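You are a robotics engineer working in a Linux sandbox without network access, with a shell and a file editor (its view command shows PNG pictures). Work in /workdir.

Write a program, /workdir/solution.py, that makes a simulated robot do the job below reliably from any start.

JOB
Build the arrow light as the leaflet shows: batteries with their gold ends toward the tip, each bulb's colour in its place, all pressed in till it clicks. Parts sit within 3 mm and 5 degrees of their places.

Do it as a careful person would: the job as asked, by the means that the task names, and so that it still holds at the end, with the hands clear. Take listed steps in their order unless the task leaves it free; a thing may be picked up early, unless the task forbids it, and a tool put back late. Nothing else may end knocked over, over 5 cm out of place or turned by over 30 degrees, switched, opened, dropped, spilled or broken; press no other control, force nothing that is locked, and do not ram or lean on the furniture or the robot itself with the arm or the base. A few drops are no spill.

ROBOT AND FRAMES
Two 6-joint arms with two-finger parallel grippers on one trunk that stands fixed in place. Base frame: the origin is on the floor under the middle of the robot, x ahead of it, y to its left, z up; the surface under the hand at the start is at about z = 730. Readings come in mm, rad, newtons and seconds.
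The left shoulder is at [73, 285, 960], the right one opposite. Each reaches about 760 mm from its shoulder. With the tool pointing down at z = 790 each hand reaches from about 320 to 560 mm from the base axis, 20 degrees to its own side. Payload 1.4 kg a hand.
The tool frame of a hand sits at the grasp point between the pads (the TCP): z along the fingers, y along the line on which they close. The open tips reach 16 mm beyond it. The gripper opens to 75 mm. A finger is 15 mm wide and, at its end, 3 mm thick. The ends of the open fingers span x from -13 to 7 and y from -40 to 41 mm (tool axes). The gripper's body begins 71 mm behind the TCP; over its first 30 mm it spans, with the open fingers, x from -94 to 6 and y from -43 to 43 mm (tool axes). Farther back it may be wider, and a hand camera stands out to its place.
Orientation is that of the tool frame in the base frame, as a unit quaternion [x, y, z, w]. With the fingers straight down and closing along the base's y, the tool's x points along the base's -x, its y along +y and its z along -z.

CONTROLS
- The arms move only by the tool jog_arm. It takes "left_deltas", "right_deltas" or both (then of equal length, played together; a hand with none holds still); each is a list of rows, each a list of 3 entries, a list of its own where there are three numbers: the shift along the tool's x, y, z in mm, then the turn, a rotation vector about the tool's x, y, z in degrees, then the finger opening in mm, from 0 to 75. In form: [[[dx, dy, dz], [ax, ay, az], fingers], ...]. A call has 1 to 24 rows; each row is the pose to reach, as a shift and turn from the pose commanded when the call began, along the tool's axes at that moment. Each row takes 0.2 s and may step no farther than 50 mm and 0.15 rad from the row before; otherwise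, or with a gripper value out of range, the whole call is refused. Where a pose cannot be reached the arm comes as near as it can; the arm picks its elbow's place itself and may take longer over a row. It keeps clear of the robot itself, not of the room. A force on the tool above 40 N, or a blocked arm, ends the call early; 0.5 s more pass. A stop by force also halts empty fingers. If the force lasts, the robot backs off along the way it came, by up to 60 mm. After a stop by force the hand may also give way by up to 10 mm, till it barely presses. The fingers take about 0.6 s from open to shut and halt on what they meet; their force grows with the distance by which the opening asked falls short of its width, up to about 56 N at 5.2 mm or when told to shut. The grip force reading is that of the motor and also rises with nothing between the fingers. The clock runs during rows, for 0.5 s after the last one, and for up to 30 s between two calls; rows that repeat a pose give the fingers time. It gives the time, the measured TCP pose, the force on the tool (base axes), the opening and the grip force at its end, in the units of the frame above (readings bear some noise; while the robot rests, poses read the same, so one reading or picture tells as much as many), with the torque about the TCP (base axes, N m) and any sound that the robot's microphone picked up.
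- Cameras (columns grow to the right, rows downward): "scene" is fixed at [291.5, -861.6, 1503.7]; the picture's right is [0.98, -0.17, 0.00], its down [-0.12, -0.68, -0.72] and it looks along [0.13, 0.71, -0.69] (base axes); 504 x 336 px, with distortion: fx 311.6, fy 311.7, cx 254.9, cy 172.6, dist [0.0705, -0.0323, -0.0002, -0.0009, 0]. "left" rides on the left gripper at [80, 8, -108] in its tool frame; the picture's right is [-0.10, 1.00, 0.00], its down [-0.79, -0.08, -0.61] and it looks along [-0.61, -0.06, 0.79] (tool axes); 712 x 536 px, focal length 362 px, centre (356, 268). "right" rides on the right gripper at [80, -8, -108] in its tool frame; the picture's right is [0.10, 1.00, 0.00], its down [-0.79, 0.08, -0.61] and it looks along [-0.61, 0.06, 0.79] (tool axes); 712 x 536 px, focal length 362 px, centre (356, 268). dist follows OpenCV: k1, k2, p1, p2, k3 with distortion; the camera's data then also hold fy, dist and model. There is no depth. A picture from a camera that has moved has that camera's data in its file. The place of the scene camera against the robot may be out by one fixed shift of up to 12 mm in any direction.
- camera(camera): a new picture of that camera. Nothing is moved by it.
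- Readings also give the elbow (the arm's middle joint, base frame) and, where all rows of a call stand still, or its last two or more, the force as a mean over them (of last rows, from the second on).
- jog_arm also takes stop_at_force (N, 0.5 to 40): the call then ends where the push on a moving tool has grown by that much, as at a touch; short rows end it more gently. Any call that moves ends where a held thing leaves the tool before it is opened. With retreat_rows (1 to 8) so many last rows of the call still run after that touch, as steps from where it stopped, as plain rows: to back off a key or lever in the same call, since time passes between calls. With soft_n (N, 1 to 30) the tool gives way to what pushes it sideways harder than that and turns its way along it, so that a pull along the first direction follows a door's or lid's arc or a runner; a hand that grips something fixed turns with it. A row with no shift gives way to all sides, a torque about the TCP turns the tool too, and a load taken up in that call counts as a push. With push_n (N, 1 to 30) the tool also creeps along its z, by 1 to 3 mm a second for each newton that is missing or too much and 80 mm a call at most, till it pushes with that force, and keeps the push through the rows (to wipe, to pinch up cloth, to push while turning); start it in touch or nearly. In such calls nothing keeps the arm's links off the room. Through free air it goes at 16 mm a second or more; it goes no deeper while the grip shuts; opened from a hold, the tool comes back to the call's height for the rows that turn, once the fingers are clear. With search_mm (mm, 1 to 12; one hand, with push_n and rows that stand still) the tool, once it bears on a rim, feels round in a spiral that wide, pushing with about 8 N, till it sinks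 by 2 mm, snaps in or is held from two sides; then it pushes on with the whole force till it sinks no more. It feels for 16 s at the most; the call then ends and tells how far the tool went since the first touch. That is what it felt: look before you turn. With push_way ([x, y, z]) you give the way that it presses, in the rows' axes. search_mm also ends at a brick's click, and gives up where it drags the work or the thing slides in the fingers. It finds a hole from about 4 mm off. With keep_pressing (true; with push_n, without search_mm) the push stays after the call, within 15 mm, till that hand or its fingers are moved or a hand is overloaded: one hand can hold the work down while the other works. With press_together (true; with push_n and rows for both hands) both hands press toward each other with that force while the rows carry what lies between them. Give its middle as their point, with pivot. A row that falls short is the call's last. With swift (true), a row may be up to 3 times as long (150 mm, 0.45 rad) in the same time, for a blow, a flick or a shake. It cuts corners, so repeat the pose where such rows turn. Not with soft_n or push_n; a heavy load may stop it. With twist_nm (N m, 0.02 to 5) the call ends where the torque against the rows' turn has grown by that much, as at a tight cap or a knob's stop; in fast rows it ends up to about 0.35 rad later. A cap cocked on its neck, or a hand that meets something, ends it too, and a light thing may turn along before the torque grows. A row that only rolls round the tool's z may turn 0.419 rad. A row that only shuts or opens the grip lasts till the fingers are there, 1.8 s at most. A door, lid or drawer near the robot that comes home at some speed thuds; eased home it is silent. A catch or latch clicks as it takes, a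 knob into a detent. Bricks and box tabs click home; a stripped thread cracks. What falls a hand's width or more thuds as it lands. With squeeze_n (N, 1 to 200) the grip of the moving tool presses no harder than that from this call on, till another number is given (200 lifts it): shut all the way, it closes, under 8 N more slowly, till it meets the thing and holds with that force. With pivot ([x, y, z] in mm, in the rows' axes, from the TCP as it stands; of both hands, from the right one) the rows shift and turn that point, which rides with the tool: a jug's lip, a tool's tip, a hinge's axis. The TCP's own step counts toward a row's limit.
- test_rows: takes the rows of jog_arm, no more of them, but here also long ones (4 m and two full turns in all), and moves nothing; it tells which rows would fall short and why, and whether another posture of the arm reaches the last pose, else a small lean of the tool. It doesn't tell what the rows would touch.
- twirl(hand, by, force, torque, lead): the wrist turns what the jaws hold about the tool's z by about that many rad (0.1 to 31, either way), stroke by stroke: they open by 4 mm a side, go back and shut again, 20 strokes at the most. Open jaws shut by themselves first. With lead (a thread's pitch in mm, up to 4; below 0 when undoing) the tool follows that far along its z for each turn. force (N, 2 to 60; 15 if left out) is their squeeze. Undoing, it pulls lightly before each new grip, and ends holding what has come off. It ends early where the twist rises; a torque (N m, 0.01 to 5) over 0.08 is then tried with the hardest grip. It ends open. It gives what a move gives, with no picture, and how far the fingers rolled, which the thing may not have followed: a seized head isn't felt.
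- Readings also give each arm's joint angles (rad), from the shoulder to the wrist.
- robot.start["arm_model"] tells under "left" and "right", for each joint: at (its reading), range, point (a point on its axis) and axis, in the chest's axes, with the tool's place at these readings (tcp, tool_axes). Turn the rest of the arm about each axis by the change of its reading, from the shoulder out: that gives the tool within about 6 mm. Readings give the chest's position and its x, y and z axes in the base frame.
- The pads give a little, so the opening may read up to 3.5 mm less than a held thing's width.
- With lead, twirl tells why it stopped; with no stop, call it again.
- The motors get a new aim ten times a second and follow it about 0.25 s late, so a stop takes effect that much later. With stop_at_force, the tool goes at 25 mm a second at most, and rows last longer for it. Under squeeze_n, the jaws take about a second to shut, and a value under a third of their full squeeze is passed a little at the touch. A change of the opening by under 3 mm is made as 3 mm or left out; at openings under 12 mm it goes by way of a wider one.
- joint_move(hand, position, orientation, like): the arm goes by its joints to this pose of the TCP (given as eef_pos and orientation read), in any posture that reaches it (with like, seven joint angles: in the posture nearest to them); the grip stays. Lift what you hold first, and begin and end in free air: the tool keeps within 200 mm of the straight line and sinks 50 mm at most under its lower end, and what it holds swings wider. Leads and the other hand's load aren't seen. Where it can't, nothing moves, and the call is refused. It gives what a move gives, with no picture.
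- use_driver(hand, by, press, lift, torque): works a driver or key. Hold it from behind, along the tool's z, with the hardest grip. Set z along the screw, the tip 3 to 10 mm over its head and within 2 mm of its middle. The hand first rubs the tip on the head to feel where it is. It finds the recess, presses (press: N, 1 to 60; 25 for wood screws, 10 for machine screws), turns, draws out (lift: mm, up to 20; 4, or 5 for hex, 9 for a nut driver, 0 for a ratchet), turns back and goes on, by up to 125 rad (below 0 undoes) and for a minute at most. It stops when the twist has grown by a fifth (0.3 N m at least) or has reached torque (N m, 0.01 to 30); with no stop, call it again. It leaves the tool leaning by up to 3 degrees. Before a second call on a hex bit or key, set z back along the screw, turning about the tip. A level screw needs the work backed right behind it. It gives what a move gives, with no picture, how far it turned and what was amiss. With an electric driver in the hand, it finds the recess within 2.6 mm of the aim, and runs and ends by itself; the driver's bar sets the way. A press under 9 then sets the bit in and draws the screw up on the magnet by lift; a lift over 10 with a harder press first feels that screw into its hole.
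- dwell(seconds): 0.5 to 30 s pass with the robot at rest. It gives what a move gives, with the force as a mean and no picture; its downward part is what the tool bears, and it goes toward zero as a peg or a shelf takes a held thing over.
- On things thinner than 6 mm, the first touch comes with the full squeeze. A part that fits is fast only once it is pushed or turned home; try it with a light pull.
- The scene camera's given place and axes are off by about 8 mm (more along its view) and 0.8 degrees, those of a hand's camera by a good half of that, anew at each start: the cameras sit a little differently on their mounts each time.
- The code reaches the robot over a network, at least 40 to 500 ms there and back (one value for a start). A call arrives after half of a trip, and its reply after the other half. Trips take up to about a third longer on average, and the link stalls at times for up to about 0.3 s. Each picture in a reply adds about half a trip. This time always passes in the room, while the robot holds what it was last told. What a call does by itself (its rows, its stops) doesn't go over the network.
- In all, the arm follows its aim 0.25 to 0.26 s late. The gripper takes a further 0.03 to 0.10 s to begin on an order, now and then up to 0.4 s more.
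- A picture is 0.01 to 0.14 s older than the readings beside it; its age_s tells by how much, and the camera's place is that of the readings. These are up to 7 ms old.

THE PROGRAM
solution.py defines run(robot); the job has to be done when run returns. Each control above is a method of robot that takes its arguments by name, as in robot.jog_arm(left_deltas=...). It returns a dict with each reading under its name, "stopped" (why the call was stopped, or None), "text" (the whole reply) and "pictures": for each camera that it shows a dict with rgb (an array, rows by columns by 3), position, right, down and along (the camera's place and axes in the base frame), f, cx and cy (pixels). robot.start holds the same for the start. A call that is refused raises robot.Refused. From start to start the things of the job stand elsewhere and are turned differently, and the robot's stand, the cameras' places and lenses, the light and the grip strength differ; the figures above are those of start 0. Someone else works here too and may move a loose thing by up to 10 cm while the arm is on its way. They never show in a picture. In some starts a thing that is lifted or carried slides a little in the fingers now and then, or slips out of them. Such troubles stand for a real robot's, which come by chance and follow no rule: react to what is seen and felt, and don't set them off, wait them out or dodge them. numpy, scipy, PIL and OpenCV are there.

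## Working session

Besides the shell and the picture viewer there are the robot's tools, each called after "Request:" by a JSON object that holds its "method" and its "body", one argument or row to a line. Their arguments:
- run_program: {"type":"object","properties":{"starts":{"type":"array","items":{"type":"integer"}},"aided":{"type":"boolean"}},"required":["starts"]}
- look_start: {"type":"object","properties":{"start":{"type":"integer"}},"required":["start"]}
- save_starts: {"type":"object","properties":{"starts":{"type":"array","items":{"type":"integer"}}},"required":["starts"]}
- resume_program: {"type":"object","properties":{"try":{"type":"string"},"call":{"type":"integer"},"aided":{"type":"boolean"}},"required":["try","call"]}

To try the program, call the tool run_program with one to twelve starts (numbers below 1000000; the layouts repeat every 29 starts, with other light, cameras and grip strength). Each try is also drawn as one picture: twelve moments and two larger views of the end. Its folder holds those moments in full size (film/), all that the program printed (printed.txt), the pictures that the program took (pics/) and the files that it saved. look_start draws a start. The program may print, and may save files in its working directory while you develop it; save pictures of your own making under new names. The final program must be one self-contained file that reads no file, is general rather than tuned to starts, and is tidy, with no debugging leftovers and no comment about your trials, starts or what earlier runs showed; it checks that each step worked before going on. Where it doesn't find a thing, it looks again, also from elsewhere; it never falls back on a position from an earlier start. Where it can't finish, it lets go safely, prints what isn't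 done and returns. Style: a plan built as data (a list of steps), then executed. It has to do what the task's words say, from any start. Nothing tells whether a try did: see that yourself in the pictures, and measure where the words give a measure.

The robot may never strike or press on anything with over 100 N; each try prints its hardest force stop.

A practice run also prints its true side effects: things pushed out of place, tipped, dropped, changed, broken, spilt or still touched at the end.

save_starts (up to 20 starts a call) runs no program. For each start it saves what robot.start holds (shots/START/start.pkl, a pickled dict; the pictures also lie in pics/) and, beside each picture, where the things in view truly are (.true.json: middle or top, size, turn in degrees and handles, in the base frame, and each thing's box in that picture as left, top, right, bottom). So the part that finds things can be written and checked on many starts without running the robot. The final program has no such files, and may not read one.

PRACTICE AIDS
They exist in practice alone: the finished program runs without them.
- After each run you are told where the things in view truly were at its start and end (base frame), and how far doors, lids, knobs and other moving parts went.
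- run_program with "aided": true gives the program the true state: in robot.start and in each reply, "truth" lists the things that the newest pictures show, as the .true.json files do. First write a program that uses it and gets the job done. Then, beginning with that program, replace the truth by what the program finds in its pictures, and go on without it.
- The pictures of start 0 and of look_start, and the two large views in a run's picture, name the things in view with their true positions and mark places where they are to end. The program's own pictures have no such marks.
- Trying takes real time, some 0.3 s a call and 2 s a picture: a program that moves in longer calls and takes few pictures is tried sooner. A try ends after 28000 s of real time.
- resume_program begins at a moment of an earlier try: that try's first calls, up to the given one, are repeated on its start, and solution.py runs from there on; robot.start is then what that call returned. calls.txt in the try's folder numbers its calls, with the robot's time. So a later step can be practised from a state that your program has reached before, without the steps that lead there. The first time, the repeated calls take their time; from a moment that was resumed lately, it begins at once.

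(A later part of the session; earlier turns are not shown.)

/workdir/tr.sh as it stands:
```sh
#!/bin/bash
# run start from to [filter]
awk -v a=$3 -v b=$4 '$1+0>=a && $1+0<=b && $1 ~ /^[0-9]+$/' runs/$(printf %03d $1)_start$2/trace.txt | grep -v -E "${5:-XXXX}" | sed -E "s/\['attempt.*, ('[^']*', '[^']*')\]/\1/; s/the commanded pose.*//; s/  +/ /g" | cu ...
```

Request:
{"method": "run_program", "body": {
  "starts": [80,81,82,83,84,85,86,87,88,89,90,91],
  "aided": true
}}

```text
start 80: the program ran to its end; ended at 1459 s after 849 calls; force stops 0; side effects: none; picture: runs/042_start80/film.png
truly, at the start (base frame, mm): arrow light case middle [462.0, -9.0, 754.0], turned 168.0 degrees; teal arrow face middle [516.0, 314.0, 760.0], turned -91.0 degrees; white party plaque middle [540.0, -437.0, 746.0], turned -93.0 degrees; black switch knob middle [431.0, 443.0, 749.0], turned -91.0 degrees; blue and gold battery middle [603.0, -478.0, 746.0], turned 15.0 degrees; blue and gold battery middle [436.0, -315.0, 746.0], turned 27.0 degrees; red push-in bulb middle [483.0, -512.0, 741.0], turned -106.0 degrees; yellow push-in bulb middle [526.0, -188.0, 743.0], turned 87.0 degrees; blue push-in bulb middle [482.0, -432.0, 762.0], turned -93.0 degrees; red push-in bulb middle [592.0, -326.0, 750.0], turned 145.0 degrees; yellow push-in bulb middle [428.0, -142.0, 741.0], turned -61.0 degrees; blue push-in bulb middle [622.0, -156.0, 741.0], turned 47.0 degrees; red push-in bulb middle [628.0, -426.0, 743.0], turned 107.0 degrees; yellow push-in bulb middle [615.0, -371.0, 750.0], turned 11.0 degrees; blue push-in bulb middle [431.0, -402.0, 762.0], turned -93.0 degrees; bulb board middle [514.0, -351.0, 741.0], turned -93.0 degrees
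truly, at the end (base frame, mm): arrow light case middle [360.0, -57.0, 754.0], turned 48.0 degrees; teal arrow face middle [360.0, -57.0, 773.0], turned 48.0 degrees; white party plaque middle [317.0, -105.0, 775.0], turned 48.0 degrees; black switch knob middle [395.0, -18.0, 778.0], turned -95.0 degrees; red push-in bulb middle [431.0, -54.0, 781.0], turned 29.0 degrees; yellow push-in bulb middle [292.0, -83.0, 781.0], turned -178.0 degrees; blue push-in bulb middle [259.0, -120.0, 781.0], turned 43.0 degrees; red push-in bulb middle [325.0, -46.0, 781.0], turned -115.0 degrees; yellow push-in bulb middle [430.0, 22.0, 781.0], turned 169.0 degrees; blue push-in bulb middle [375.0, -90.0, 781.0], turned 22.0 degrees; red push-in bulb middle [308.0, -164.0, 781.0], turned -101.0 degrees; yellow push-in bulb middle [341.0, -127.0, 781.0], turned 110.0 degrees; blue push-in bulb middle [354.0, 15.0, 781.0], turned -49.0 degrees; yellow birthday t-shirt middle [300.0, 569.0, 758.0], its own corners (two of the hem, then the upper outer ends) [[237.0, 587.0, 732.0], [266.0, 500.0, 732.0], [296.0, 473.0, 731.0], [256.0, 651.0, 731.0]], the middle of its top edge [400.0, 548.0, 732.0], 20% lying open; arrow face board middle [516.0, 316.0, 740.0], turned -91.0 degrees; bulb board middle [514.0, -351.0, 741.0], turned -93.0 degrees
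review ['knob']
clicked 13 clock 1459.0 cpu 121

start 81: the program ran to its end; ended at 2014 s after 946 calls; force stops 0; side effects: none; picture: runs/042_start81/film.png
truly, at the start (base frame, mm): arrow light case middle [462.0, 93.0, 754.0], turned -159.0 degrees; teal arrow face middle [501.0, 430.0, 760.0], turned -79.0 degrees; white party plaque middle [540.0, -330.0, 746.0], turned -90.0 degrees; black switch knob middle [390.0, 538.0, 749.0], turned -79.0 degrees; blue and gold battery middle [506.0, -174.0, 746.0], turned -145.0 degrees; blue and gold battery middle [612.0, -379.0, 746.0], turned -179.0 degrees; red push-in bulb middle [430.0, -355.0, 762.0], turned -90.0 degrees; yellow push-in bulb middle [472.0, -117.0, 750.0], turned 43.0 degrees; blue push-in bulb middle [377.0, -200.0, 741.0], turned 131.0 degrees; red push-in bulb middle [333.0, -151.0, 741.0], turned 39.0 degrees; yellow push-in bulb middle [600.0, -249.0, 750.0], turned 95.0 degrees; blue push-in bulb middle [438.0, -438.0, 741.0], turned -44.0 degrees; red push-in bulb middle [580.0, -159.0, 750.0], turned 102.0 degrees; yellow push-in bulb middle [622.0, -58.0, 741.0], turned 21.0 degrees; blue push-in bulb middle [584.0, -321.0, 750.0], turned -180.0 degrees; bulb board middle [510.0, -245.0, 741.0], turned -90.0 degrees
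truly, at the end (base frame, mm): arrow light case middle [371.0, 20.0, 754.0], turned -36.0 degrees; teal arrow face middle [372.0, 20.0, 773.0], turned -36.0 degrees; white party plaque middle [320.0, 58.0, 775.0], turned -36.0 degrees; black switch knob middle [413.0, -11.0, 778.0], turned -78.0 degrees; red push-in bulb middle [379.0, 55.0, 781.0], turned -122.0 degrees; yellow push-in bulb middle [300.0, 32.0, 781.0], turned -127.0 degrees; blue push-in bulb middle [340.0, 2.0, 781.0], turned 169.0 degrees; red push-in bulb middle [259.0, 62.0, 781.0], turned -33.0 degrees; yellow push-in bulb middle [339.0, 85.0, 781.0], turned -127.0 degrees; blue push-in bulb middle [442.0, 33.0, 781.0], turned -92.0 degrees; red push-in bulb middle [380.0, -51.0, 781.0], turned 120.0 degrees; yellow push-in bulb middle [456.0, -42.0, 781.0], turned 81.0 degrees; blue push-in bulb middle [299.0, 115.0, 781.0], turned -123.0 degrees; yellow birthday t-shirt middle [300.0, 669.0, 758.0], its own corners (two of the hem, then the upper outer ends) [[237.0, 687.0, 732.0], [266.0, 600.0, 732.0], [296.0, 573.0, 731.0], [256.0, 751.0, 731.0]], the middle of its top edge [400.0, 648.0, 732.0], 20% lying open; arrow face board middle [501.0, 432.0, 740.0], turned -79.0 degrees; bulb board middle [510.0, -245.0, 741.0], turned -90.0 degrees
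case: stopped in row 12 (right hand): the arm was blocked; the commanded pose is now the measured one
battery in the middle: stopped in row 11 (right hand): the held thing left the tool; the commanded pose is now the measured one
review []
clicked 13 clock 2013.4 cpu 142

start 82: the program ran to its end; ended at 398 s after 234 calls; force stops 0; side effects: none; picture: runs/042_start82/film.png
truly, at the start (base frame, mm): arrow light case middle [463.0, -56.0, 754.0], turned 162.0 degrees; teal arrow face middle [474.0, 265.0, 760.0], turned -89.0 degrees; white party plaque middle [564.0, -455.0, 746.0], turned 86.0 degrees; blue and gold battery middle [670.0, -426.0, 737.0], turned 49.0 degrees; blue and gold battery middle [389.0, -321.0, 737.0], turned -92.0 degrees; red push-in bulb middle [606.0, -576.0, 741.0], turned 5.0 degrees; yellow push-in bulb middle [386.0, -554.0, 741.0], turned 147.0 degrees; blue push-in bulb middle [544.0, -221.0, 741.0], turned 29.0 degrees; red push-in bulb middle [482.0, -368.0, 762.0], turned -90.0 degrees; yellow push-in bulb middle [301.0, -387.0, 741.0], turned 114.0 degrees; blue push-in bulb middle [466.0, -281.0, 750.0], turned -138.0 degrees; red push-in bulb middle [509.0, -523.0, 750.0], turned 102.0 degrees; yellow push-in bulb middle [569.0, -374.0, 750.0], turned 133.0 degrees; blue push-in bulb middle [590.0, -324.0, 750.0], turned -179.0 degrees; bulb board middle [510.0, -395.0, 741.0], turned -90.0 degrees; arrow face board middle [474.0, 267.0, 740.0], turned -89.0 degrees
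truly, at the end (base frame, mm): arrow light case middle [415.0, -81.0, 754.0], turned 120.0 degrees; teal arrow face middle [289.0, -15.0, 765.0], turned -141.0 degrees; white party plaque middle [564.0, -455.0, 746.0], turned 86.0 degrees; black switch knob middle [384.0, 391.0, 749.0], turned -89.0 degrees; blue and gold battery middle [433.0, -111.0, 751.0], turned 120.0 degrees; blue and gold battery middle [462.0, -162.0, 751.0], turned 120.0 degrees; red push-in bulb middle [606.0, -576.0, 741.0], turned 5.0 degrees; yellow push-in bulb middle [386.0, -554.0, 741.0], turned 147.0 degrees; blue push-in bulb middle [544.0, -221.0, 741.0], turned 29.0 degrees; red push-in bulb middle [482.0, -368.0, 762.0], turned -90.0 degrees; yellow push-in bulb middle [301.0, -387.0, 741.0], turned 114.0 degrees; blue push-in bulb middle [466.0, -281.0, 750.0], turned -138.0 degrees; red push-in bulb middle [509.0, -523.0, 750.0], turned 102.0 degrees; yellow push-in bulb middle [569.0, -374.0, 750.0], turned 133.0 degrees; blue push-in bulb middle [590.0, -324.0, 750.0], turned -179.0 degrees; bulb board middle [510.0, -395.0, 741.0], turned -90.0 degrees
face: no way to carry the face
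face: no room for the case
face: no room for the case
face: no room for the case
face: no room for the case
face: no room for the case
face: development limit
GAVE UP face
review []
clicked 2 clock 398.2 cpu 55

start 83: the program ran to its end; ended at 1741 s after 917 calls; force stops 0; side effects: none; picture: runs/042_start83/film.png
truly, at the start (base frame, mm): arrow light case middle [453.0, -113.0, 754.0], turned -8.0 degrees; teal arrow face middle [495.0, 189.0, 760.0], turned -86.0 degrees; white party plaque middle [540.0, -530.0, 746.0], turned -90.0 degrees; black switch knob middle [397.0, 309.0, 749.0], turned -86.0 degrees; blue and gold battery middle [479.0, -495.0, 746.0], turned -30.0 degrees; blue and gold battery middle [540.0, -420.0, 750.0], turned -90.0 degrees; red push-in bulb middle [441.0, -599.0, 743.0], turned -125.0 degrees; yellow push-in bulb middle [464.0, -315.0, 750.0], turned -102.0 degrees; blue push-in bulb middle [321.0, -507.0, 741.0], turned -1.0 degrees; red push-in bulb middle [482.0, -418.0, 762.0], turned -90.0 degrees; yellow push-in bulb middle [581.0, -401.0, 750.0], turned 104.0 degrees; blue push-in bulb middle [389.0, -332.0, 743.0], turned -123.0 degrees; red push-in bulb middle [651.0, -396.0, 741.0], turned -37.0 degrees; yellow push-in bulb middle [585.0, -515.0, 750.0], turned 66.0 degrees; blue push-in bulb middle [579.0, -572.0, 752.0], turned 144.0 degrees; arrow face board middle [495.0, 191.0, 740.0], turned -86.0 degrees
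truly, at the end (base frame, mm): arrow light case middle [370.0, -59.0, 754.0], turned -48.0 degrees; teal arrow face middle [371.0, -60.0, 773.0], turned -49.0 degrees; white party plaque middle [328.0, -12.0, 775.0], turned -48.0 degrees; black switch knob middle [405.0, -98.0, 778.0], turned -111.0 degrees; red push-in bulb middle [364.0, -131.0, 781.0], turned -25.0 degrees; yellow push-in bulb middle [440.0, -138.0, 781.0], turned 25.0 degrees; blue push-in bulb middle [442.0, -62.0, 781.0], turned 116.0 degrees; red push-in bulb middle [270.0, 5.0, 781.0], turned -91.0 degrees; yellow push-in bulb middle [352.0, 11.0, 781.0], turned 161.0 degrees; blue push-in bulb middle [336.0, -70.0, 781.0], turned -169.0 degrees; red push-in bulb middle [385.0, -26.0, 781.0], turned 179.0 degrees; yellow push-in bulb middle [303.0, -33.0, 781.0], turned 169.0 degrees; blue push-in bulb middle [319.0, 48.0, 781.0], turned -154.0 degrees; yellow birthday t-shirt middle [300.0, 469.0, 758.0], its own corners (two of the hem, then the upper outer ends) [[237.0, 487.0, 732.0], [266.0, 400.0, 732.0], [296.0, 373.0, 731.0], [256.0, 551.0, 731.0]], the middle of its top edge [400.0, 448.0, 732.0], 20% lying open; arrow face board middle [494.0, 192.0, 740.0], turned -85.0 degrees
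battery at the tail: the battery is not in the fingers
battery in the middle: the battery is not in the fingers
battery in the middle: the battery is not in the fingers
review []
clicked 13 clock 1740.5 cpu 124

start 84: the program ran to its end; ended at 1607 s after 927 calls; force stops 0; side effects: none; picture: runs/042_start84/film.png
truly, at the start (base frame, mm): arrow light case middle [511.0, 41.0, 754.0], turned -89.0 degrees; teal arrow face middle [498.0, 355.0, 760.0], turned -93.0 degrees; white party plaque middle [601.0, -392.0, 746.0], turned 60.0 degrees; black switch knob middle [418.0, 487.0, 749.0], turned -93.0 degrees; blue and gold battery middle [469.0, -485.0, 737.0], turned 146.0 degrees; blue and gold battery middle [571.0, -155.0, 746.0], turned -177.0 degrees; red push-in bulb middle [365.0, -408.0, 741.0], turned 138.0 degrees; yellow push-in bulb middle [449.0, -121.0, 741.0], turned 28.0 degrees; blue push-in bulb middle [482.0, -378.0, 762.0], turned -90.0 degrees; red push-in bulb middle [482.0, -268.0, 762.0], turned -90.0 degrees; yellow push-in bulb middle [353.0, -244.0, 741.0], turned 132.0 degrees; blue push-in bulb middle [605.0, -223.0, 750.0], turned -66.0 degrees; red push-in bulb middle [595.0, -280.0, 750.0], turned -64.0 degrees; yellow push-in bulb middle [382.0, -324.0, 743.0], turned -129.0 degrees; blue push-in bulb middle [501.0, -167.0, 750.0], turned -167.0 degrees; arrow face board middle [499.0, 357.0, 740.0], turned -93.0 degrees
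truly, at the end (base frame, mm): arrow light case middle [365.0, 22.0, 754.0], turned -36.0 degrees; teal arrow face middle [366.0, 22.0, 773.0], turned -36.0 degrees; white party plaque middle [313.0, 60.0, 775.0], turned -36.0 degrees; black switch knob middle [407.0, -9.0, 778.0], turned -99.0 degrees; red push-in bulb middle [372.0, 57.0, 781.0], turned 105.0 degrees; yellow push-in bulb middle [451.0, -40.0, 781.0], turned -137.0 degrees; blue push-in bulb middle [435.0, 35.0, 781.0], turned -118.0 degrees; red push-in bulb middle [375.0, -49.0, 781.0], turned -61.0 degrees; yellow push-in bulb middle [332.0, 86.0, 781.0], turned 156.0 degrees; blue push-in bulb middle [334.0, 3.0, 781.0], turned -134.0 degrees; red push-in bulb middle [253.0, 62.0, 781.0], turned -104.0 degrees; yellow push-in bulb middle [293.0, 33.0, 781.0], turned -159.0 degrees; blue push-in bulb middle [291.0, 115.0, 781.0], turned -147.0 degrees; yellow birthday t-shirt middle [300.0, 619.0, 758.0], its own corners (two of the hem, then the upper outer ends) [[237.0, 637.0, 732.0], [266.0, 550.0, 732.0], [296.0, 523.0, 731.0], [256.0, 701.0, 731.0]], the middle of its top edge [400.0, 598.0, 732.0], 20% lying open; arrow face board middle [499.0, 357.0, 740.0], turned -93.0 degrees; bulb board middle [510.0, -295.0, 741.0], turned -90.0 degrees
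battery in the middle: stopped in row 3 (right hand): the held thing left the tool; the commanded pose is now the measured one
battery in the middle: the battery in the middle does not click
battery in the middle: the battery is not in the fingers
review []
clicked 13 clock 1607.2 cpu 124

start 85: the program ran to its end; ended at 1354 s after 750 calls; force stops 0; side effects: none; picture: runs/042_start85/film.png
truly, at the start (base frame, mm): arrow light case middle [414.0, 63.0, 754.0], turned 8.0 degrees; teal arrow face middle [516.0, 354.0, 760.0], turned -92.0 degrees; white party plaque middle [540.0, -380.0, 746.0], turned -90.0 degrees; black switch knob middle [431.0, 484.0, 749.0], turned -92.0 degrees; blue and gold battery middle [381.0, -286.0, 737.0], turned 89.0 degrees; blue and gold battery middle [617.0, -286.0, 746.0], turned -27.0 degrees; red push-in bulb middle [497.0, -470.0, 741.0], turned -56.0 degrees; yellow push-in bulb middle [559.0, -238.0, 750.0], turned -72.0 degrees; blue push-in bulb middle [482.0, -378.0, 762.0], turned -90.0 degrees; red push-in bulb middle [605.0, -182.0, 750.0], turned -109.0 degrees; yellow push-in bulb middle [430.0, -295.0, 762.0], turned -90.0 degrees; blue push-in bulb middle [421.0, -456.0, 741.0], turned -139.0 degrees; red push-in bulb middle [499.0, -162.0, 750.0], turned -109.0 degrees; yellow push-in bulb middle [598.0, -412.0, 750.0], turned 120.0 degrees; blue push-in bulb middle [591.0, -327.0, 750.0], turned 47.0 degrees; arrow face board middle [516.0, 357.0, 740.0], turned -92.0 degrees
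truly, at the end (base frame, mm): arrow light case middle [351.0, -33.0, 754.0], turned 48.0 degrees; teal arrow face middle [351.0, -33.0, 773.0], turned 48.0 degrees; white party plaque middle [308.0, -81.0, 775.0], turned 48.0 degrees; black switch knob middle [386.0, 6.0, 778.0], turned -92.0 degrees; red push-in bulb middle [423.0, -31.0, 781.0], turned 95.0 degrees; yellow push-in bulb middle [284.0, -60.0, 781.0], turned -82.0 degrees; blue push-in bulb middle [250.0, -97.0, 781.0], turned -62.0 degrees; red push-in bulb middle [317.0, -22.0, 781.0], turned -81.0 degrees; yellow push-in bulb middle [333.0, -103.0, 781.0], turned -61.0 degrees; blue push-in bulb middle [366.0, -66.0, 781.0], turned 164.0 degrees; red push-in bulb middle [300.0, -141.0, 781.0], turned -177.0 degrees; yellow push-in bulb middle [422.0, 45.0, 781.0], turned -121.0 degrees; blue push-in bulb middle [345.0, 38.0, 781.0], turned -145.0 degrees; yellow birthday t-shirt middle [300.0, 619.0, 758.0], its own corners (two of the hem, then the upper outer ends) [[237.0, 637.0, 732.0], [266.0, 550.0, 732.0], [296.0, 523.0, 731.0], [256.0, 701.0, 731.0]], the middle of its top edge [400.0, 598.0, 732.0], 20% lying open; arrow face board middle [516.0, 356.0, 740.0], turned -92.0 degrees; bulb board middle [510.0, -295.0, 741.0], turned -90.0 degrees
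review []
clicked 13 clock 1353.7 cpu 115

start 86: the program ran to its end; ended at 1482 s after 835 calls; force stops 0; side effects: none; picture: runs/042_start86/film.png
truly, at the start (base frame, mm): arrow light case middle [500.0, 30.0, 754.0], turned -90.0 degrees; teal arrow face middle [491.0, 353.0, 760.0], turned -83.0 degrees; white party plaque middle [604.0, -364.0, 746.0], turned 81.0 degrees; black switch knob middle [388.0, 469.0, 749.0], turned -83.0 degrees; blue and gold battery middle [542.0, -326.0, 746.0], turned -1.0 degrees; blue and gold battery middle [540.0, -270.0, 750.0], turned -90.0 degrees; red push-in bulb middle [550.0, -383.0, 750.0], turned 7.0 degrees; yellow push-in bulb middle [428.0, -122.0, 741.0], turned 53.0 degrees; blue push-in bulb middle [497.0, -442.0, 750.0], turned -111.0 degrees; red push-in bulb middle [653.0, -282.0, 741.0], turned 4.0 degrees; yellow push-in bulb middle [430.0, -295.0, 762.0], turned -90.0 degrees; blue push-in bulb middle [474.0, -124.0, 741.0], turned 51.0 degrees; red push-in bulb middle [372.0, -231.0, 741.0], turned 110.0 degrees; yellow push-in bulb middle [482.0, -323.0, 762.0], turned -90.0 degrees; blue push-in bulb middle [585.0, -224.0, 750.0], turned -102.0 degrees; bulb board middle [510.0, -295.0, 741.0], turned -90.0 degrees
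truly, at the end (base frame, mm): arrow light case middle [364.0, 24.0, 754.0], turned -48.0 degrees; teal arrow face middle [363.0, 25.0, 773.0], turned -48.0 degrees; white party plaque middle [320.0, 72.0, 775.0], turned -48.0 degrees; black switch knob middle [399.0, -14.0, 778.0], turned -175.0 degrees; red push-in bulb middle [359.0, -47.0, 781.0], turned -92.0 degrees; yellow push-in bulb middle [435.0, -54.0, 781.0], turned 117.0 degrees; blue push-in bulb middle [436.0, 23.0, 781.0], turned -59.0 degrees; red push-in bulb middle [379.0, 57.0, 781.0], turned -40.0 degrees; yellow push-in bulb middle [345.0, 94.0, 781.0], turned -114.0 degrees; blue push-in bulb middle [330.0, 13.0, 781.0], turned -126.0 degrees; red push-in bulb middle [263.0, 87.0, 781.0], turned 113.0 degrees; yellow push-in bulb middle [296.0, 50.0, 781.0], turned 27.0 degrees; blue push-in bulb middle [311.0, 131.0, 781.0], turned -162.0 degrees; yellow birthday t-shirt middle [300.0, 619.0, 758.0], its own corners (two of the hem, then the upper outer ends) [[237.0, 637.0, 732.0], [266.0, 550.0, 732.0], [296.0, 523.0, 731.0], [256.0, 701.0, 731.0]], the middle of its top edge [400.0, 598.0, 732.0], 20% lying open; arrow face board middle [490.0, 356.0, 740.0], turned -83.0 degrees; bulb board middle [510.0, -295.0, 741.0], turned -90.0 degrees
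review []
clicked 13 clock 1481.7 cpu 119

start 87: the program ran to its end; ended at 1926 s after 1031 calls; force stops 0; side effects: none; picture: runs/042_start87/film.png
truly, at the start (base frame, mm): arrow light case middle [418.0, -65.0, 754.0], turned -168.0 degrees; teal arrow face middle [526.0, 248.0, 760.0], turned -87.0 degrees; white party plaque middle [588.0, -533.0, 746.0], turned 26.0 degrees; black switch knob middle [432.0, 371.0, 749.0], turned -87.0 degrees; blue and gold battery middle [611.0, -339.0, 746.0], turned -54.0 degrees; blue and gold battery middle [383.0, -377.0, 742.0], turned -156.0 degrees; red push-in bulb middle [502.0, -550.0, 743.0], turned -60.0 degrees; yellow push-in bulb middle [435.0, -253.0, 752.0], turned -40.0 degrees; blue push-in bulb middle [372.0, -494.0, 741.0], turned 141.0 degrees; red push-in bulb middle [344.0, -481.0, 741.0], turned 77.0 degrees; yellow push-in bulb middle [379.0, -301.0, 741.0], turned -150.0 degrees; blue push-in bulb middle [604.0, -397.0, 750.0], turned -24.0 degrees; red push-in bulb middle [580.0, -155.0, 741.0], turned 61.0 degrees; yellow push-in bulb middle [503.0, -250.0, 750.0], turned 63.0 degrees; blue push-in bulb middle [514.0, -441.0, 750.0], turned 43.0 degrees; bulb board middle [510.0, -395.0, 741.0], turned -90.0 degrees
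truly, at the end (base frame, mm): arrow light case middle [398.0, -83.0, 754.0], turned 180.0 degrees; teal arrow face middle [397.0, -82.0, 773.0], turned 180.0 degrees; white party plaque middle [462.0, -83.0, 775.0], turned -180.0 degrees; black switch knob middle [345.0, -83.0, 778.0], turned -96.0 degrees; red push-in bulb middle [512.0, -50.0, 781.0], turned -114.0 degrees; yellow push-in bulb middle [462.0, -116.0, 781.0], turned -136.0 degrees; blue push-in bulb middle [348.0, -135.0, 781.0], turned -174.0 degrees; red push-in bulb middle [348.0, -31.0, 781.0], turned -132.0 degrees; yellow push-in bulb middle [462.0, -50.0, 781.0], turned -78.0 degrees; blue push-in bulb middle [412.0, -50.0, 781.0], turned -149.0 degrees; red push-in bulb middle [412.0, -116.0, 781.0], turned 170.0 degrees; yellow push-in bulb middle [292.0, -82.0, 781.0], turned -113.0 degrees; blue push-in bulb middle [512.0, -116.0, 781.0], turned -125.0 degrees; bulb board middle [510.0, -395.0, 741.0], turned -90.0 degrees; arrow face board middle [526.0, 250.0, 740.0], turned -87.0 degrees; arrow light leaflet middle [786.0, -84.0, 863.0], turned -82.0 degrees
battery in the middle: the battery is not where it was
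plaque: out of reach
review []
clicked 13 clock 1925.6 cpu 164

start 88: the program ran to its end; ended at 1500 s after 779 calls; force stops 1, the hardest at 40 N; side effects: none; picture: runs/042_start88/film.png
truly, at the start (base frame, mm): arrow light case middle [501.0, -14.0, 754.0], turned -90.0 degrees; teal arrow face middle [517.0, 299.0, 760.0], turned -94.0 degrees; white party plaque middle [464.0, -501.0, 746.0], turned -86.0 degrees; black switch knob middle [438.0, 431.0, 749.0], turned -94.0 degrees; blue and gold battery middle [473.0, -218.0, 746.0], turned -56.0 degrees; blue and gold battery middle [538.0, -392.0, 746.0], turned -161.0 degrees; red push-in bulb middle [620.0, -474.0, 750.0], turned -77.0 degrees; yellow push-in bulb middle [343.0, -487.0, 741.0], turned -25.0 degrees; blue push-in bulb middle [637.0, -412.0, 741.0], turned -49.0 degrees; red push-in bulb middle [480.0, -334.0, 762.0], turned -88.0 degrees; yellow push-in bulb middle [393.0, -426.0, 743.0], turned -148.0 degrees; blue push-in bulb middle [597.0, -322.0, 750.0], turned 112.0 degrees; red push-in bulb middle [478.0, -279.0, 762.0], turned -88.0 degrees; yellow push-in bulb middle [526.0, -443.0, 750.0], turned -85.0 degrees; blue push-in bulb middle [596.0, -254.0, 750.0], turned -99.0 degrees; arrow face board middle [517.0, 301.0, 740.0], turned -94.0 degrees
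truly, at the end (base frame, mm): arrow light case middle [368.0, 5.0, 754.0], turned -48.0 degrees; teal arrow face middle [369.0, 5.0, 773.0], turned -47.0 degrees; white party plaque middle [325.0, 52.0, 775.0], turned -47.0 degrees; black switch knob middle [404.0, -33.0, 778.0], turned -139.0 degrees; red push-in bulb middle [363.0, -66.0, 781.0], turned -83.0 degrees; yellow push-in bulb middle [440.0, -73.0, 781.0], turned 91.0 degrees; blue push-in bulb middle [334.0, -6.0, 781.0], turned -114.0 degrees; red push-in bulb middle [267.0, 68.0, 781.0], turned 55.0 degrees; yellow push-in bulb middle [349.0, 75.0, 781.0], turned -125.0 degrees; blue push-in bulb middle [316.0, 112.0, 781.0], turned -129.0 degrees; red push-in bulb middle [383.0, 38.0, 781.0], turned -145.0 degrees; yellow push-in bulb middle [301.0, 31.0, 781.0], turned -141.0 degrees; blue push-in bulb middle [440.0, 4.0, 781.0], turned 152.0 degrees; yellow birthday t-shirt middle [300.0, 569.0, 758.0], its own corners (two of the hem, then the upper outer ends) [[237.0, 587.0, 732.0], [266.0, 500.0, 732.0], [296.0, 473.0, 731.0], [256.0, 651.0, 731.0]], the middle of its top edge [400.0, 548.0, 732.0], 20% lying open; arrow face board middle [517.0, 301.0, 740.0], turned -94.0 degrees; bulb board middle [509.0, -360.0, 741.0], turned -88.0 degrees
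review []
clicked 13 clock 1500.3 cpu 106

start 89: the program ran to its end; ended at 1638 s after 874 calls; force stops 0; side effects: none; picture: runs/042_start89/film.png
truly, at the start (base frame, mm): arrow light case middle [477.0, 39.0, 754.0], turned -86.0 degrees; teal arrow face middle [495.0, 372.0, 760.0], turned -83.0 degrees; white party plaque middle [540.0, -380.0, 746.0], turned -90.0 degrees; blue and gold battery middle [569.0, -220.0, 746.0], turned 84.0 degrees; blue and gold battery middle [550.0, -157.0, 746.0], turned 3.0 degrees; red push-in bulb middle [496.0, -540.0, 741.0], turned -158.0 degrees; yellow push-in bulb middle [475.0, -140.0, 743.0], turned 59.0 degrees; blue push-in bulb middle [391.0, -143.0, 741.0], turned -18.0 degrees; red push-in bulb middle [638.0, -222.0, 744.0], turned -60.0 degrees; yellow push-in bulb middle [603.0, -324.0, 750.0], turned 130.0 degrees; blue push-in bulb middle [384.0, -262.0, 743.0], turned -128.0 degrees; red push-in bulb middle [457.0, -456.0, 741.0], turned -121.0 degrees; yellow push-in bulb middle [631.0, -112.0, 741.0], turned -73.0 degrees; blue push-in bulb middle [430.0, -350.0, 762.0], turned -90.0 degrees; bulb board middle [510.0, -295.0, 741.0], turned -90.0 degrees; arrow face board middle [495.0, 375.0, 740.0], turned -83.0 degrees
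truly, at the end (base frame, mm): arrow light case middle [365.0, 3.0, 754.0], turned -35.0 degrees; teal arrow face middle [365.0, 3.0, 773.0], turned -35.0 degrees; white party plaque middle [312.0, 40.0, 775.0], turned -35.0 degrees; black switch knob middle [408.0, -27.0, 778.0], turned -166.0 degrees; red push-in bulb middle [375.0, -68.0, 781.0], turned 74.0 degrees; yellow push-in bulb middle [293.0, 14.0, 781.0], turned -71.0 degrees; blue push-in bulb middle [435.0, 17.0, 781.0], turned 163.0 degrees; red push-in bulb middle [252.0, 43.0, 781.0], turned -168.0 degrees; yellow push-in bulb middle [331.0, 68.0, 781.0], turned -145.0 degrees; blue push-in bulb middle [291.0, 97.0, 781.0], turned 177.0 degrees; red push-in bulb middle [372.0, 39.0, 781.0], turned -70.0 degrees; yellow push-in bulb middle [451.0, -58.0, 781.0], turned 16.0 degrees; blue push-in bulb middle [334.0, -15.0, 781.0], turned -92.0 degrees; yellow birthday t-shirt middle [300.0, 619.0, 758.0], its own corners (two of the hem, then the upper outer ends) [[237.0, 637.0, 732.0], [266.0, 550.0, 732.0], [296.0, 523.0, 731.0], [256.0, 701.0, 731.0]], the middle of its top edge [400.0, 598.0, 732.0], 20% lying open; arrow face board middle [495.0, 375.0, 740.0], turned -83.0 degrees; bulb board middle [510.0, -295.0, 741.0], turned -90.0 degrees
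review []
clicked 13 clock 1638.4 cpu 113

start 90: the program ran to its end; ended at 1435 s after 842 calls; force stops 0; side effects: none; picture: runs/042_start90/film.png
truly, at the start (base frame, mm): arrow light case middle [509.0, 31.0, 754.0], turned -22.0 degrees; teal arrow face middle [538.0, 354.0, 760.0], turned -95.0 degrees; white party plaque middle [661.0, -368.0, 746.0], turned -179.0 degrees; black switch knob middle [462.0, 489.0, 749.0], turned -95.0 degrees; blue and gold battery middle [527.0, -165.0, 746.0], turned -3.0 degrees; blue and gold battery middle [629.0, -217.0, 746.0], turned 42.0 degrees; red push-in bulb middle [662.0, -420.0, 750.0], turned -81.0 degrees; yellow push-in bulb middle [387.0, -276.0, 741.0], turned 34.0 degrees; blue push-in bulb middle [532.0, -378.0, 762.0], turned -90.0 degrees; red push-in bulb middle [632.0, -310.0, 750.0], turned 116.0 degrees; yellow push-in bulb middle [653.0, -163.0, 750.0], turned -165.0 degrees; blue push-in bulb middle [428.0, -431.0, 741.0], turned -149.0 degrees; red push-in bulb middle [425.0, -165.0, 741.0], turned 114.0 degrees; yellow push-in bulb middle [550.0, -523.0, 741.0], turned 153.0 degrees; blue push-in bulb middle [412.0, -359.0, 741.0], turned 173.0 degrees; arrow face board middle [538.0, 356.0, 740.0], turned -95.0 degrees
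truly, at the end (base frame, mm): arrow light case middle [372.0, 0.0, 754.0], turned -36.0 degrees; teal arrow face middle [371.0, 0.0, 773.0], turned -36.0 degrees; white party plaque middle [319.0, 38.0, 775.0], turned -36.0 degrees; black switch knob middle [415.0, -31.0, 778.0], turned -161.0 degrees; red push-in bulb middle [381.0, -72.0, 781.0], turned -76.0 degrees; yellow push-in bulb middle [301.0, 11.0, 781.0], turned -37.0 degrees; blue push-in bulb middle [443.0, 12.0, 781.0], turned -114.0 degrees; red push-in bulb middle [380.0, 35.0, 781.0], turned -128.0 degrees; yellow push-in bulb middle [340.0, 64.0, 781.0], turned -135.0 degrees; blue push-in bulb middle [341.0, -19.0, 781.0], turned -83.0 degrees; red push-in bulb middle [260.0, 41.0, 781.0], turned -147.0 degrees; yellow push-in bulb middle [457.0, -63.0, 781.0], turned 10.0 degrees; blue push-in bulb middle [299.0, 94.0, 781.0], turned 60.0 degrees; yellow birthday t-shirt middle [350.0, 619.0, 758.0], its own corners (two of the hem, then the upper outer ends) [[287.0, 637.0, 732.0], [316.0, 550.0, 732.0], [346.0, 523.0, 731.0], [306.0, 701.0, 731.0]], the middle of its top edge [450.0, 598.0, 732.0], 20% lying open; arrow face board middle [537.0, 356.0, 740.0], turned -95.0 degrees; bulb board middle [560.0, -295.0, 741.0], turned -90.0 degrees
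review []
clicked 13 clock 1434.9 cpu 114

start 91: the program ran to its end; ended at 1369 s after 814 calls; force stops 0; side effects: none; picture: runs/042_start91/film.png
truly, at the start (base frame, mm): arrow light case middle [476.0, -109.0, 754.0], turned 0.0 degrees; teal arrow face middle [462.0, 246.0, 760.0], turned -95.0 degrees; white party plaque middle [540.0, -480.0, 746.0], turned -90.0 degrees; black switch knob middle [386.0, 381.0, 749.0], turned -95.0 degrees; blue and gold battery middle [479.0, -346.0, 746.0], turned 11.0 degrees; blue and gold battery middle [633.0, -425.0, 737.0], turned -98.0 degrees; red push-in bulb middle [347.0, -499.0, 741.0], turned -130.0 degrees; yellow push-in bulb middle [430.0, -285.0, 762.0], turned -90.0 degrees; blue push-in bulb middle [468.0, -588.0, 741.0], turned -127.0 degrees; red push-in bulb middle [485.0, -271.0, 750.0], turned -31.0 degrees; yellow push-in bulb middle [430.0, -395.0, 762.0], turned -90.0 degrees; blue push-in bulb middle [574.0, -311.0, 750.0], turned 176.0 degrees; red push-in bulb middle [595.0, -488.0, 750.0], turned 153.0 degrees; yellow push-in bulb middle [578.0, -372.0, 752.0], turned 180.0 degrees; blue push-in bulb middle [581.0, -430.0, 750.0], turned 141.0 degrees; bulb board middle [510.0, -395.0, 741.0], turned -90.0 degrees
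truly, at the end (base frame, mm): arrow light case middle [358.0, -61.0, 754.0], turned 48.0 degrees; teal arrow face middle [358.0, -61.0, 773.0], turned 48.0 degrees; white party plaque middle [315.0, -109.0, 775.0], turned 48.0 degrees; black switch knob middle [393.0, -22.0, 778.0], turned -148.0 degrees; red push-in bulb middle [430.0, -59.0, 781.0], turned 11.0 degrees; yellow push-in bulb middle [429.0, 18.0, 781.0], turned -48.0 degrees; blue push-in bulb middle [352.0, 10.0, 781.0], turned 92.0 degrees; red push-in bulb middle [307.0, -168.0, 781.0], turned -85.0 degrees; yellow push-in bulb middle [291.0, -87.0, 781.0], turned 114.0 degrees; blue push-in bulb middle [257.0, -124.0, 781.0], turned -114.0 degrees; red push-in bulb middle [324.0, -50.0, 781.0], turned -75.0 degrees; yellow push-in bulb middle [340.0, -131.0, 781.0], turned 109.0 degrees; blue push-in bulb middle [373.0, -94.0, 781.0], turned 65.0 degrees; yellow birthday t-shirt middle [300.0, 519.0, 758.0], its own corners (two of the hem, then the upper outer ends) [[237.0, 537.0, 732.0], [266.0, 450.0, 732.0], [296.0, 423.0, 731.0], [256.0, 601.0, 731.0]], the middle of its top edge [400.0, 498.0, 732.0], 20% lying open; arrow face board middle [463.0, 249.0, 740.0], turned -95.0 degrees; bulb board middle [511.0, -396.0, 741.0], turned -90.0 degrees
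review ['knob']
clicked 13 clock 1368.7 cpu 120
```

```bash
cd /workdir; ./tr.sh 42 82 36 80 'reach|height_over'; echo ...; ./tr.sh 42 82 165 240 'reach|height_over'
```

```text
 40 70 survey {'face': '(470.7,265.9,-89.3)', 'case': '(460.7,-55.5,161.8)', 'board': '(507.4,-394.3,-89.9)'}
 40 70 find_case 
 43 97 look r ['case'] (460.7,-55.5,161.8) err[-2.3 0.5 0. ] dyaw-0.2
 43 97 move_case (460.7,-55.5,161.8) -> (415.0,-80.0,120.0)
 46 104 look r ['case'] (460.8,-55.6,161.8) err[-2.2 0.4 0. ] dyaw-0.2
 46 104 close_on right case [460.8 -55.6 730. ] ax[-0.95, 0.31, 0.0] flat=False s0 err[-2.2 0.4 0. ] dyaw-0.2 tool [483.5 -21.7 760. ] lean20 roll0 yaw-18 cost 3.9 hold (-14.5
 49 110 close_on width 31.3 G [ 20.4 -39.3 24.9] z[-0.34, -0.0, -0.94] x[0.94, 0.0, -0.34]
 59 130 find_case 
 62 133 look r ['case'] (411.7,-81.3,119.9) err[-3.3 -0.3 0. ] dyaw-0.1
 62 133 ======== 1 battery at the tail cpu 31
 65 138 look r ['board'] 
 65 138 inspect battery [ 387.8 -321.2 736.3] ax[-0.03, -1.0, -0.0] flat=True s31 err[-1.2 -0.2 -0.7]
 68 145 look r ['board', 'case'] (414.3,-79.4,120.1) err[-0.7 1.6 0. ] dyaw0.1
 68 145 close_on right battery [ 388.6 -320.9 737.9] ax[-0.03, -1.0, 0.0] flat=True s31 err[-0.4 0.1 0.9] tool [ 382.6 -320.7 748.5] lean20 roll0 yaw-2 cost 13.1 hold (0, 0, 0
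 72 152 close_on width 48.9 G [-3.1 0. 12.7] z[-0.0, -1.0, 0.0] x[0.34, 0.0, 0.94]
 74 155 look r ['board', 'case'] (414.3,-79.6,120.1) err[-0.7 1.4 0. ] dyaw0.1
 74 155 feel w48.9 [-1.8 -0. 11.4] z[-0.01, -1.0, -0.0] x[0.35, -0.01, 0.94] err[-2.5 0.3 1.3]
 74 155 set_aside 
 77 162 look r ['case'] (414.2,-79.5,120.1) err[-0.8 1.5 0. ] dyaw0.1
 77 162 feel w48.9 [-1.9 -0. 10.3] z[-0.01, -1.0, 0.01] x[0.34, 0.0, 0.94] err[-0.8 -0.5 2.2]
...
 165 303 lower h1.0 off[0.3 0.3] F[-2.1 -0.5 1.9] search False
 166 303 look r ['case'] (414.7,-79.9,119.9) err[-0.3 1.1 0. ] dyaw-0.1
 166 303 feel w13.0 [0.7 0. 9.5] z[-1.0, -0.01, 0.02] x[0.02, -0.0, 1.0] err[-0.5 0.8 -0.1]
 166 303 miss [ 0.1 0.5 -0.1] turn [ 0.1 0.1 -0.1]
 169 308 press_home hard 0
 173 312 look r ['case'] (414.3,-79.6,119.9) err[-0.7 1.4 0. ] dyaw-0.1
 173 312 shows True err[-1. 0.7 -6. ]
 179 321 # heard: snap
 181 324 press_home clicked True
 184 326 look r ['case'] (414.2,-79.7,119.9) err[-0.8 1.3 0. ] dyaw-0.1
 184 326 shows True err[-1.1 0.6 0. ]
 184 326 ======== 3 face cpu 45
 193 345 look l [] 
 193 345 inspect face [469.5 266.5 750.9] ax[0.01, -1.0, -0.01] flat=False s396 err[-4.5 1.5 -0.1] dyaw-0.3
 197 354 look l [] 
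 197 354 close_on left face [469.9 268.3 752.4] ax[0.02, -1.0, 0.0] flat=False s396 err[-4.1 3.3 1.4] dyaw0.1 tool [523.6 260.6 774.9] lean10 roll0 yaw91 cost 2.8 hold (5, 53.
 203 362 close_on width 2.4 G [-4. 53.5 23.4] z[-0.18, -0.0, -0.98] x[0.98, -0.0, -0.18]
 205 365 look l [] 
 205 365 feel w2.4 [-3.3 53.4 22.2] z[-0.17, 0.0, -0.99] x[0.99, 0.0, -0.17] err[-4.5 3.8 3.6] dyaw0.0
 205 365 find_case 
 208 370 look l ['case'] (413.8,-79.4,120.0) err[-1.2 1.6 0. ] dyaw-0.0
 208 370 FAILED no way to carry the face 'line_up:2272', 'bring:1944'
 208 370 recover held True width 2.4
 209 372 set_aside 
 209 372 drop_it 
 209 372 push (3,) {}
 212 376 find_case 
 215 377 look l ['case'] (413.8,-79.1,120.0) err[-1.2 1.9 0. ] dyaw0.0
 215 377 FAILED no room for the case ['attempt:2425', 'place_case:2053']
 215 377 recover held False width 12.4
 215 377 find_case 
 218 380 look l ['case'] (413.8,-78.9,120.1) err[-1.2 2.1 0. ] dyaw0.1
 218 380 FAILED no room for the case ['attempt:2425', 'place_case:2053']
 218 380 recover held False width 12.4
 218 380 find_case 
 221 383 look l ['case'] (413.8,-78.8,120.1) err[-1.2 2.2 0. ] dyaw0.1
 221 383 FAILED no room for the case ['attempt:2425', 'place_case:2053']
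 221 383 recover held False width 12.4
 221 383 find_case 
 224 386 look l ['case'] (413.8,-78.8,120.1) err[-1.2 2.2 0. ] dyaw0.1
 224 386 FAILED no room for the case ['attempt:2425', 'place_case:2053']
 224 386 recover held False width 12.4
 224 386 find_case 
 227 390 look l ['case'] (413.8,-78.8,120.1) err[-1.2 2.2 0. ] dyaw0.1
 227 390 FAILED no room for the case ['attempt:2425', 'place_case:2053']
 227 390 recover held False width 12.4
 227 390 recover held False width 12.4
 230 394 look l ['board', 'case'] (414.0,-79.7,120.0) err[-1. 1.3 0. ] dyaw0.0
```

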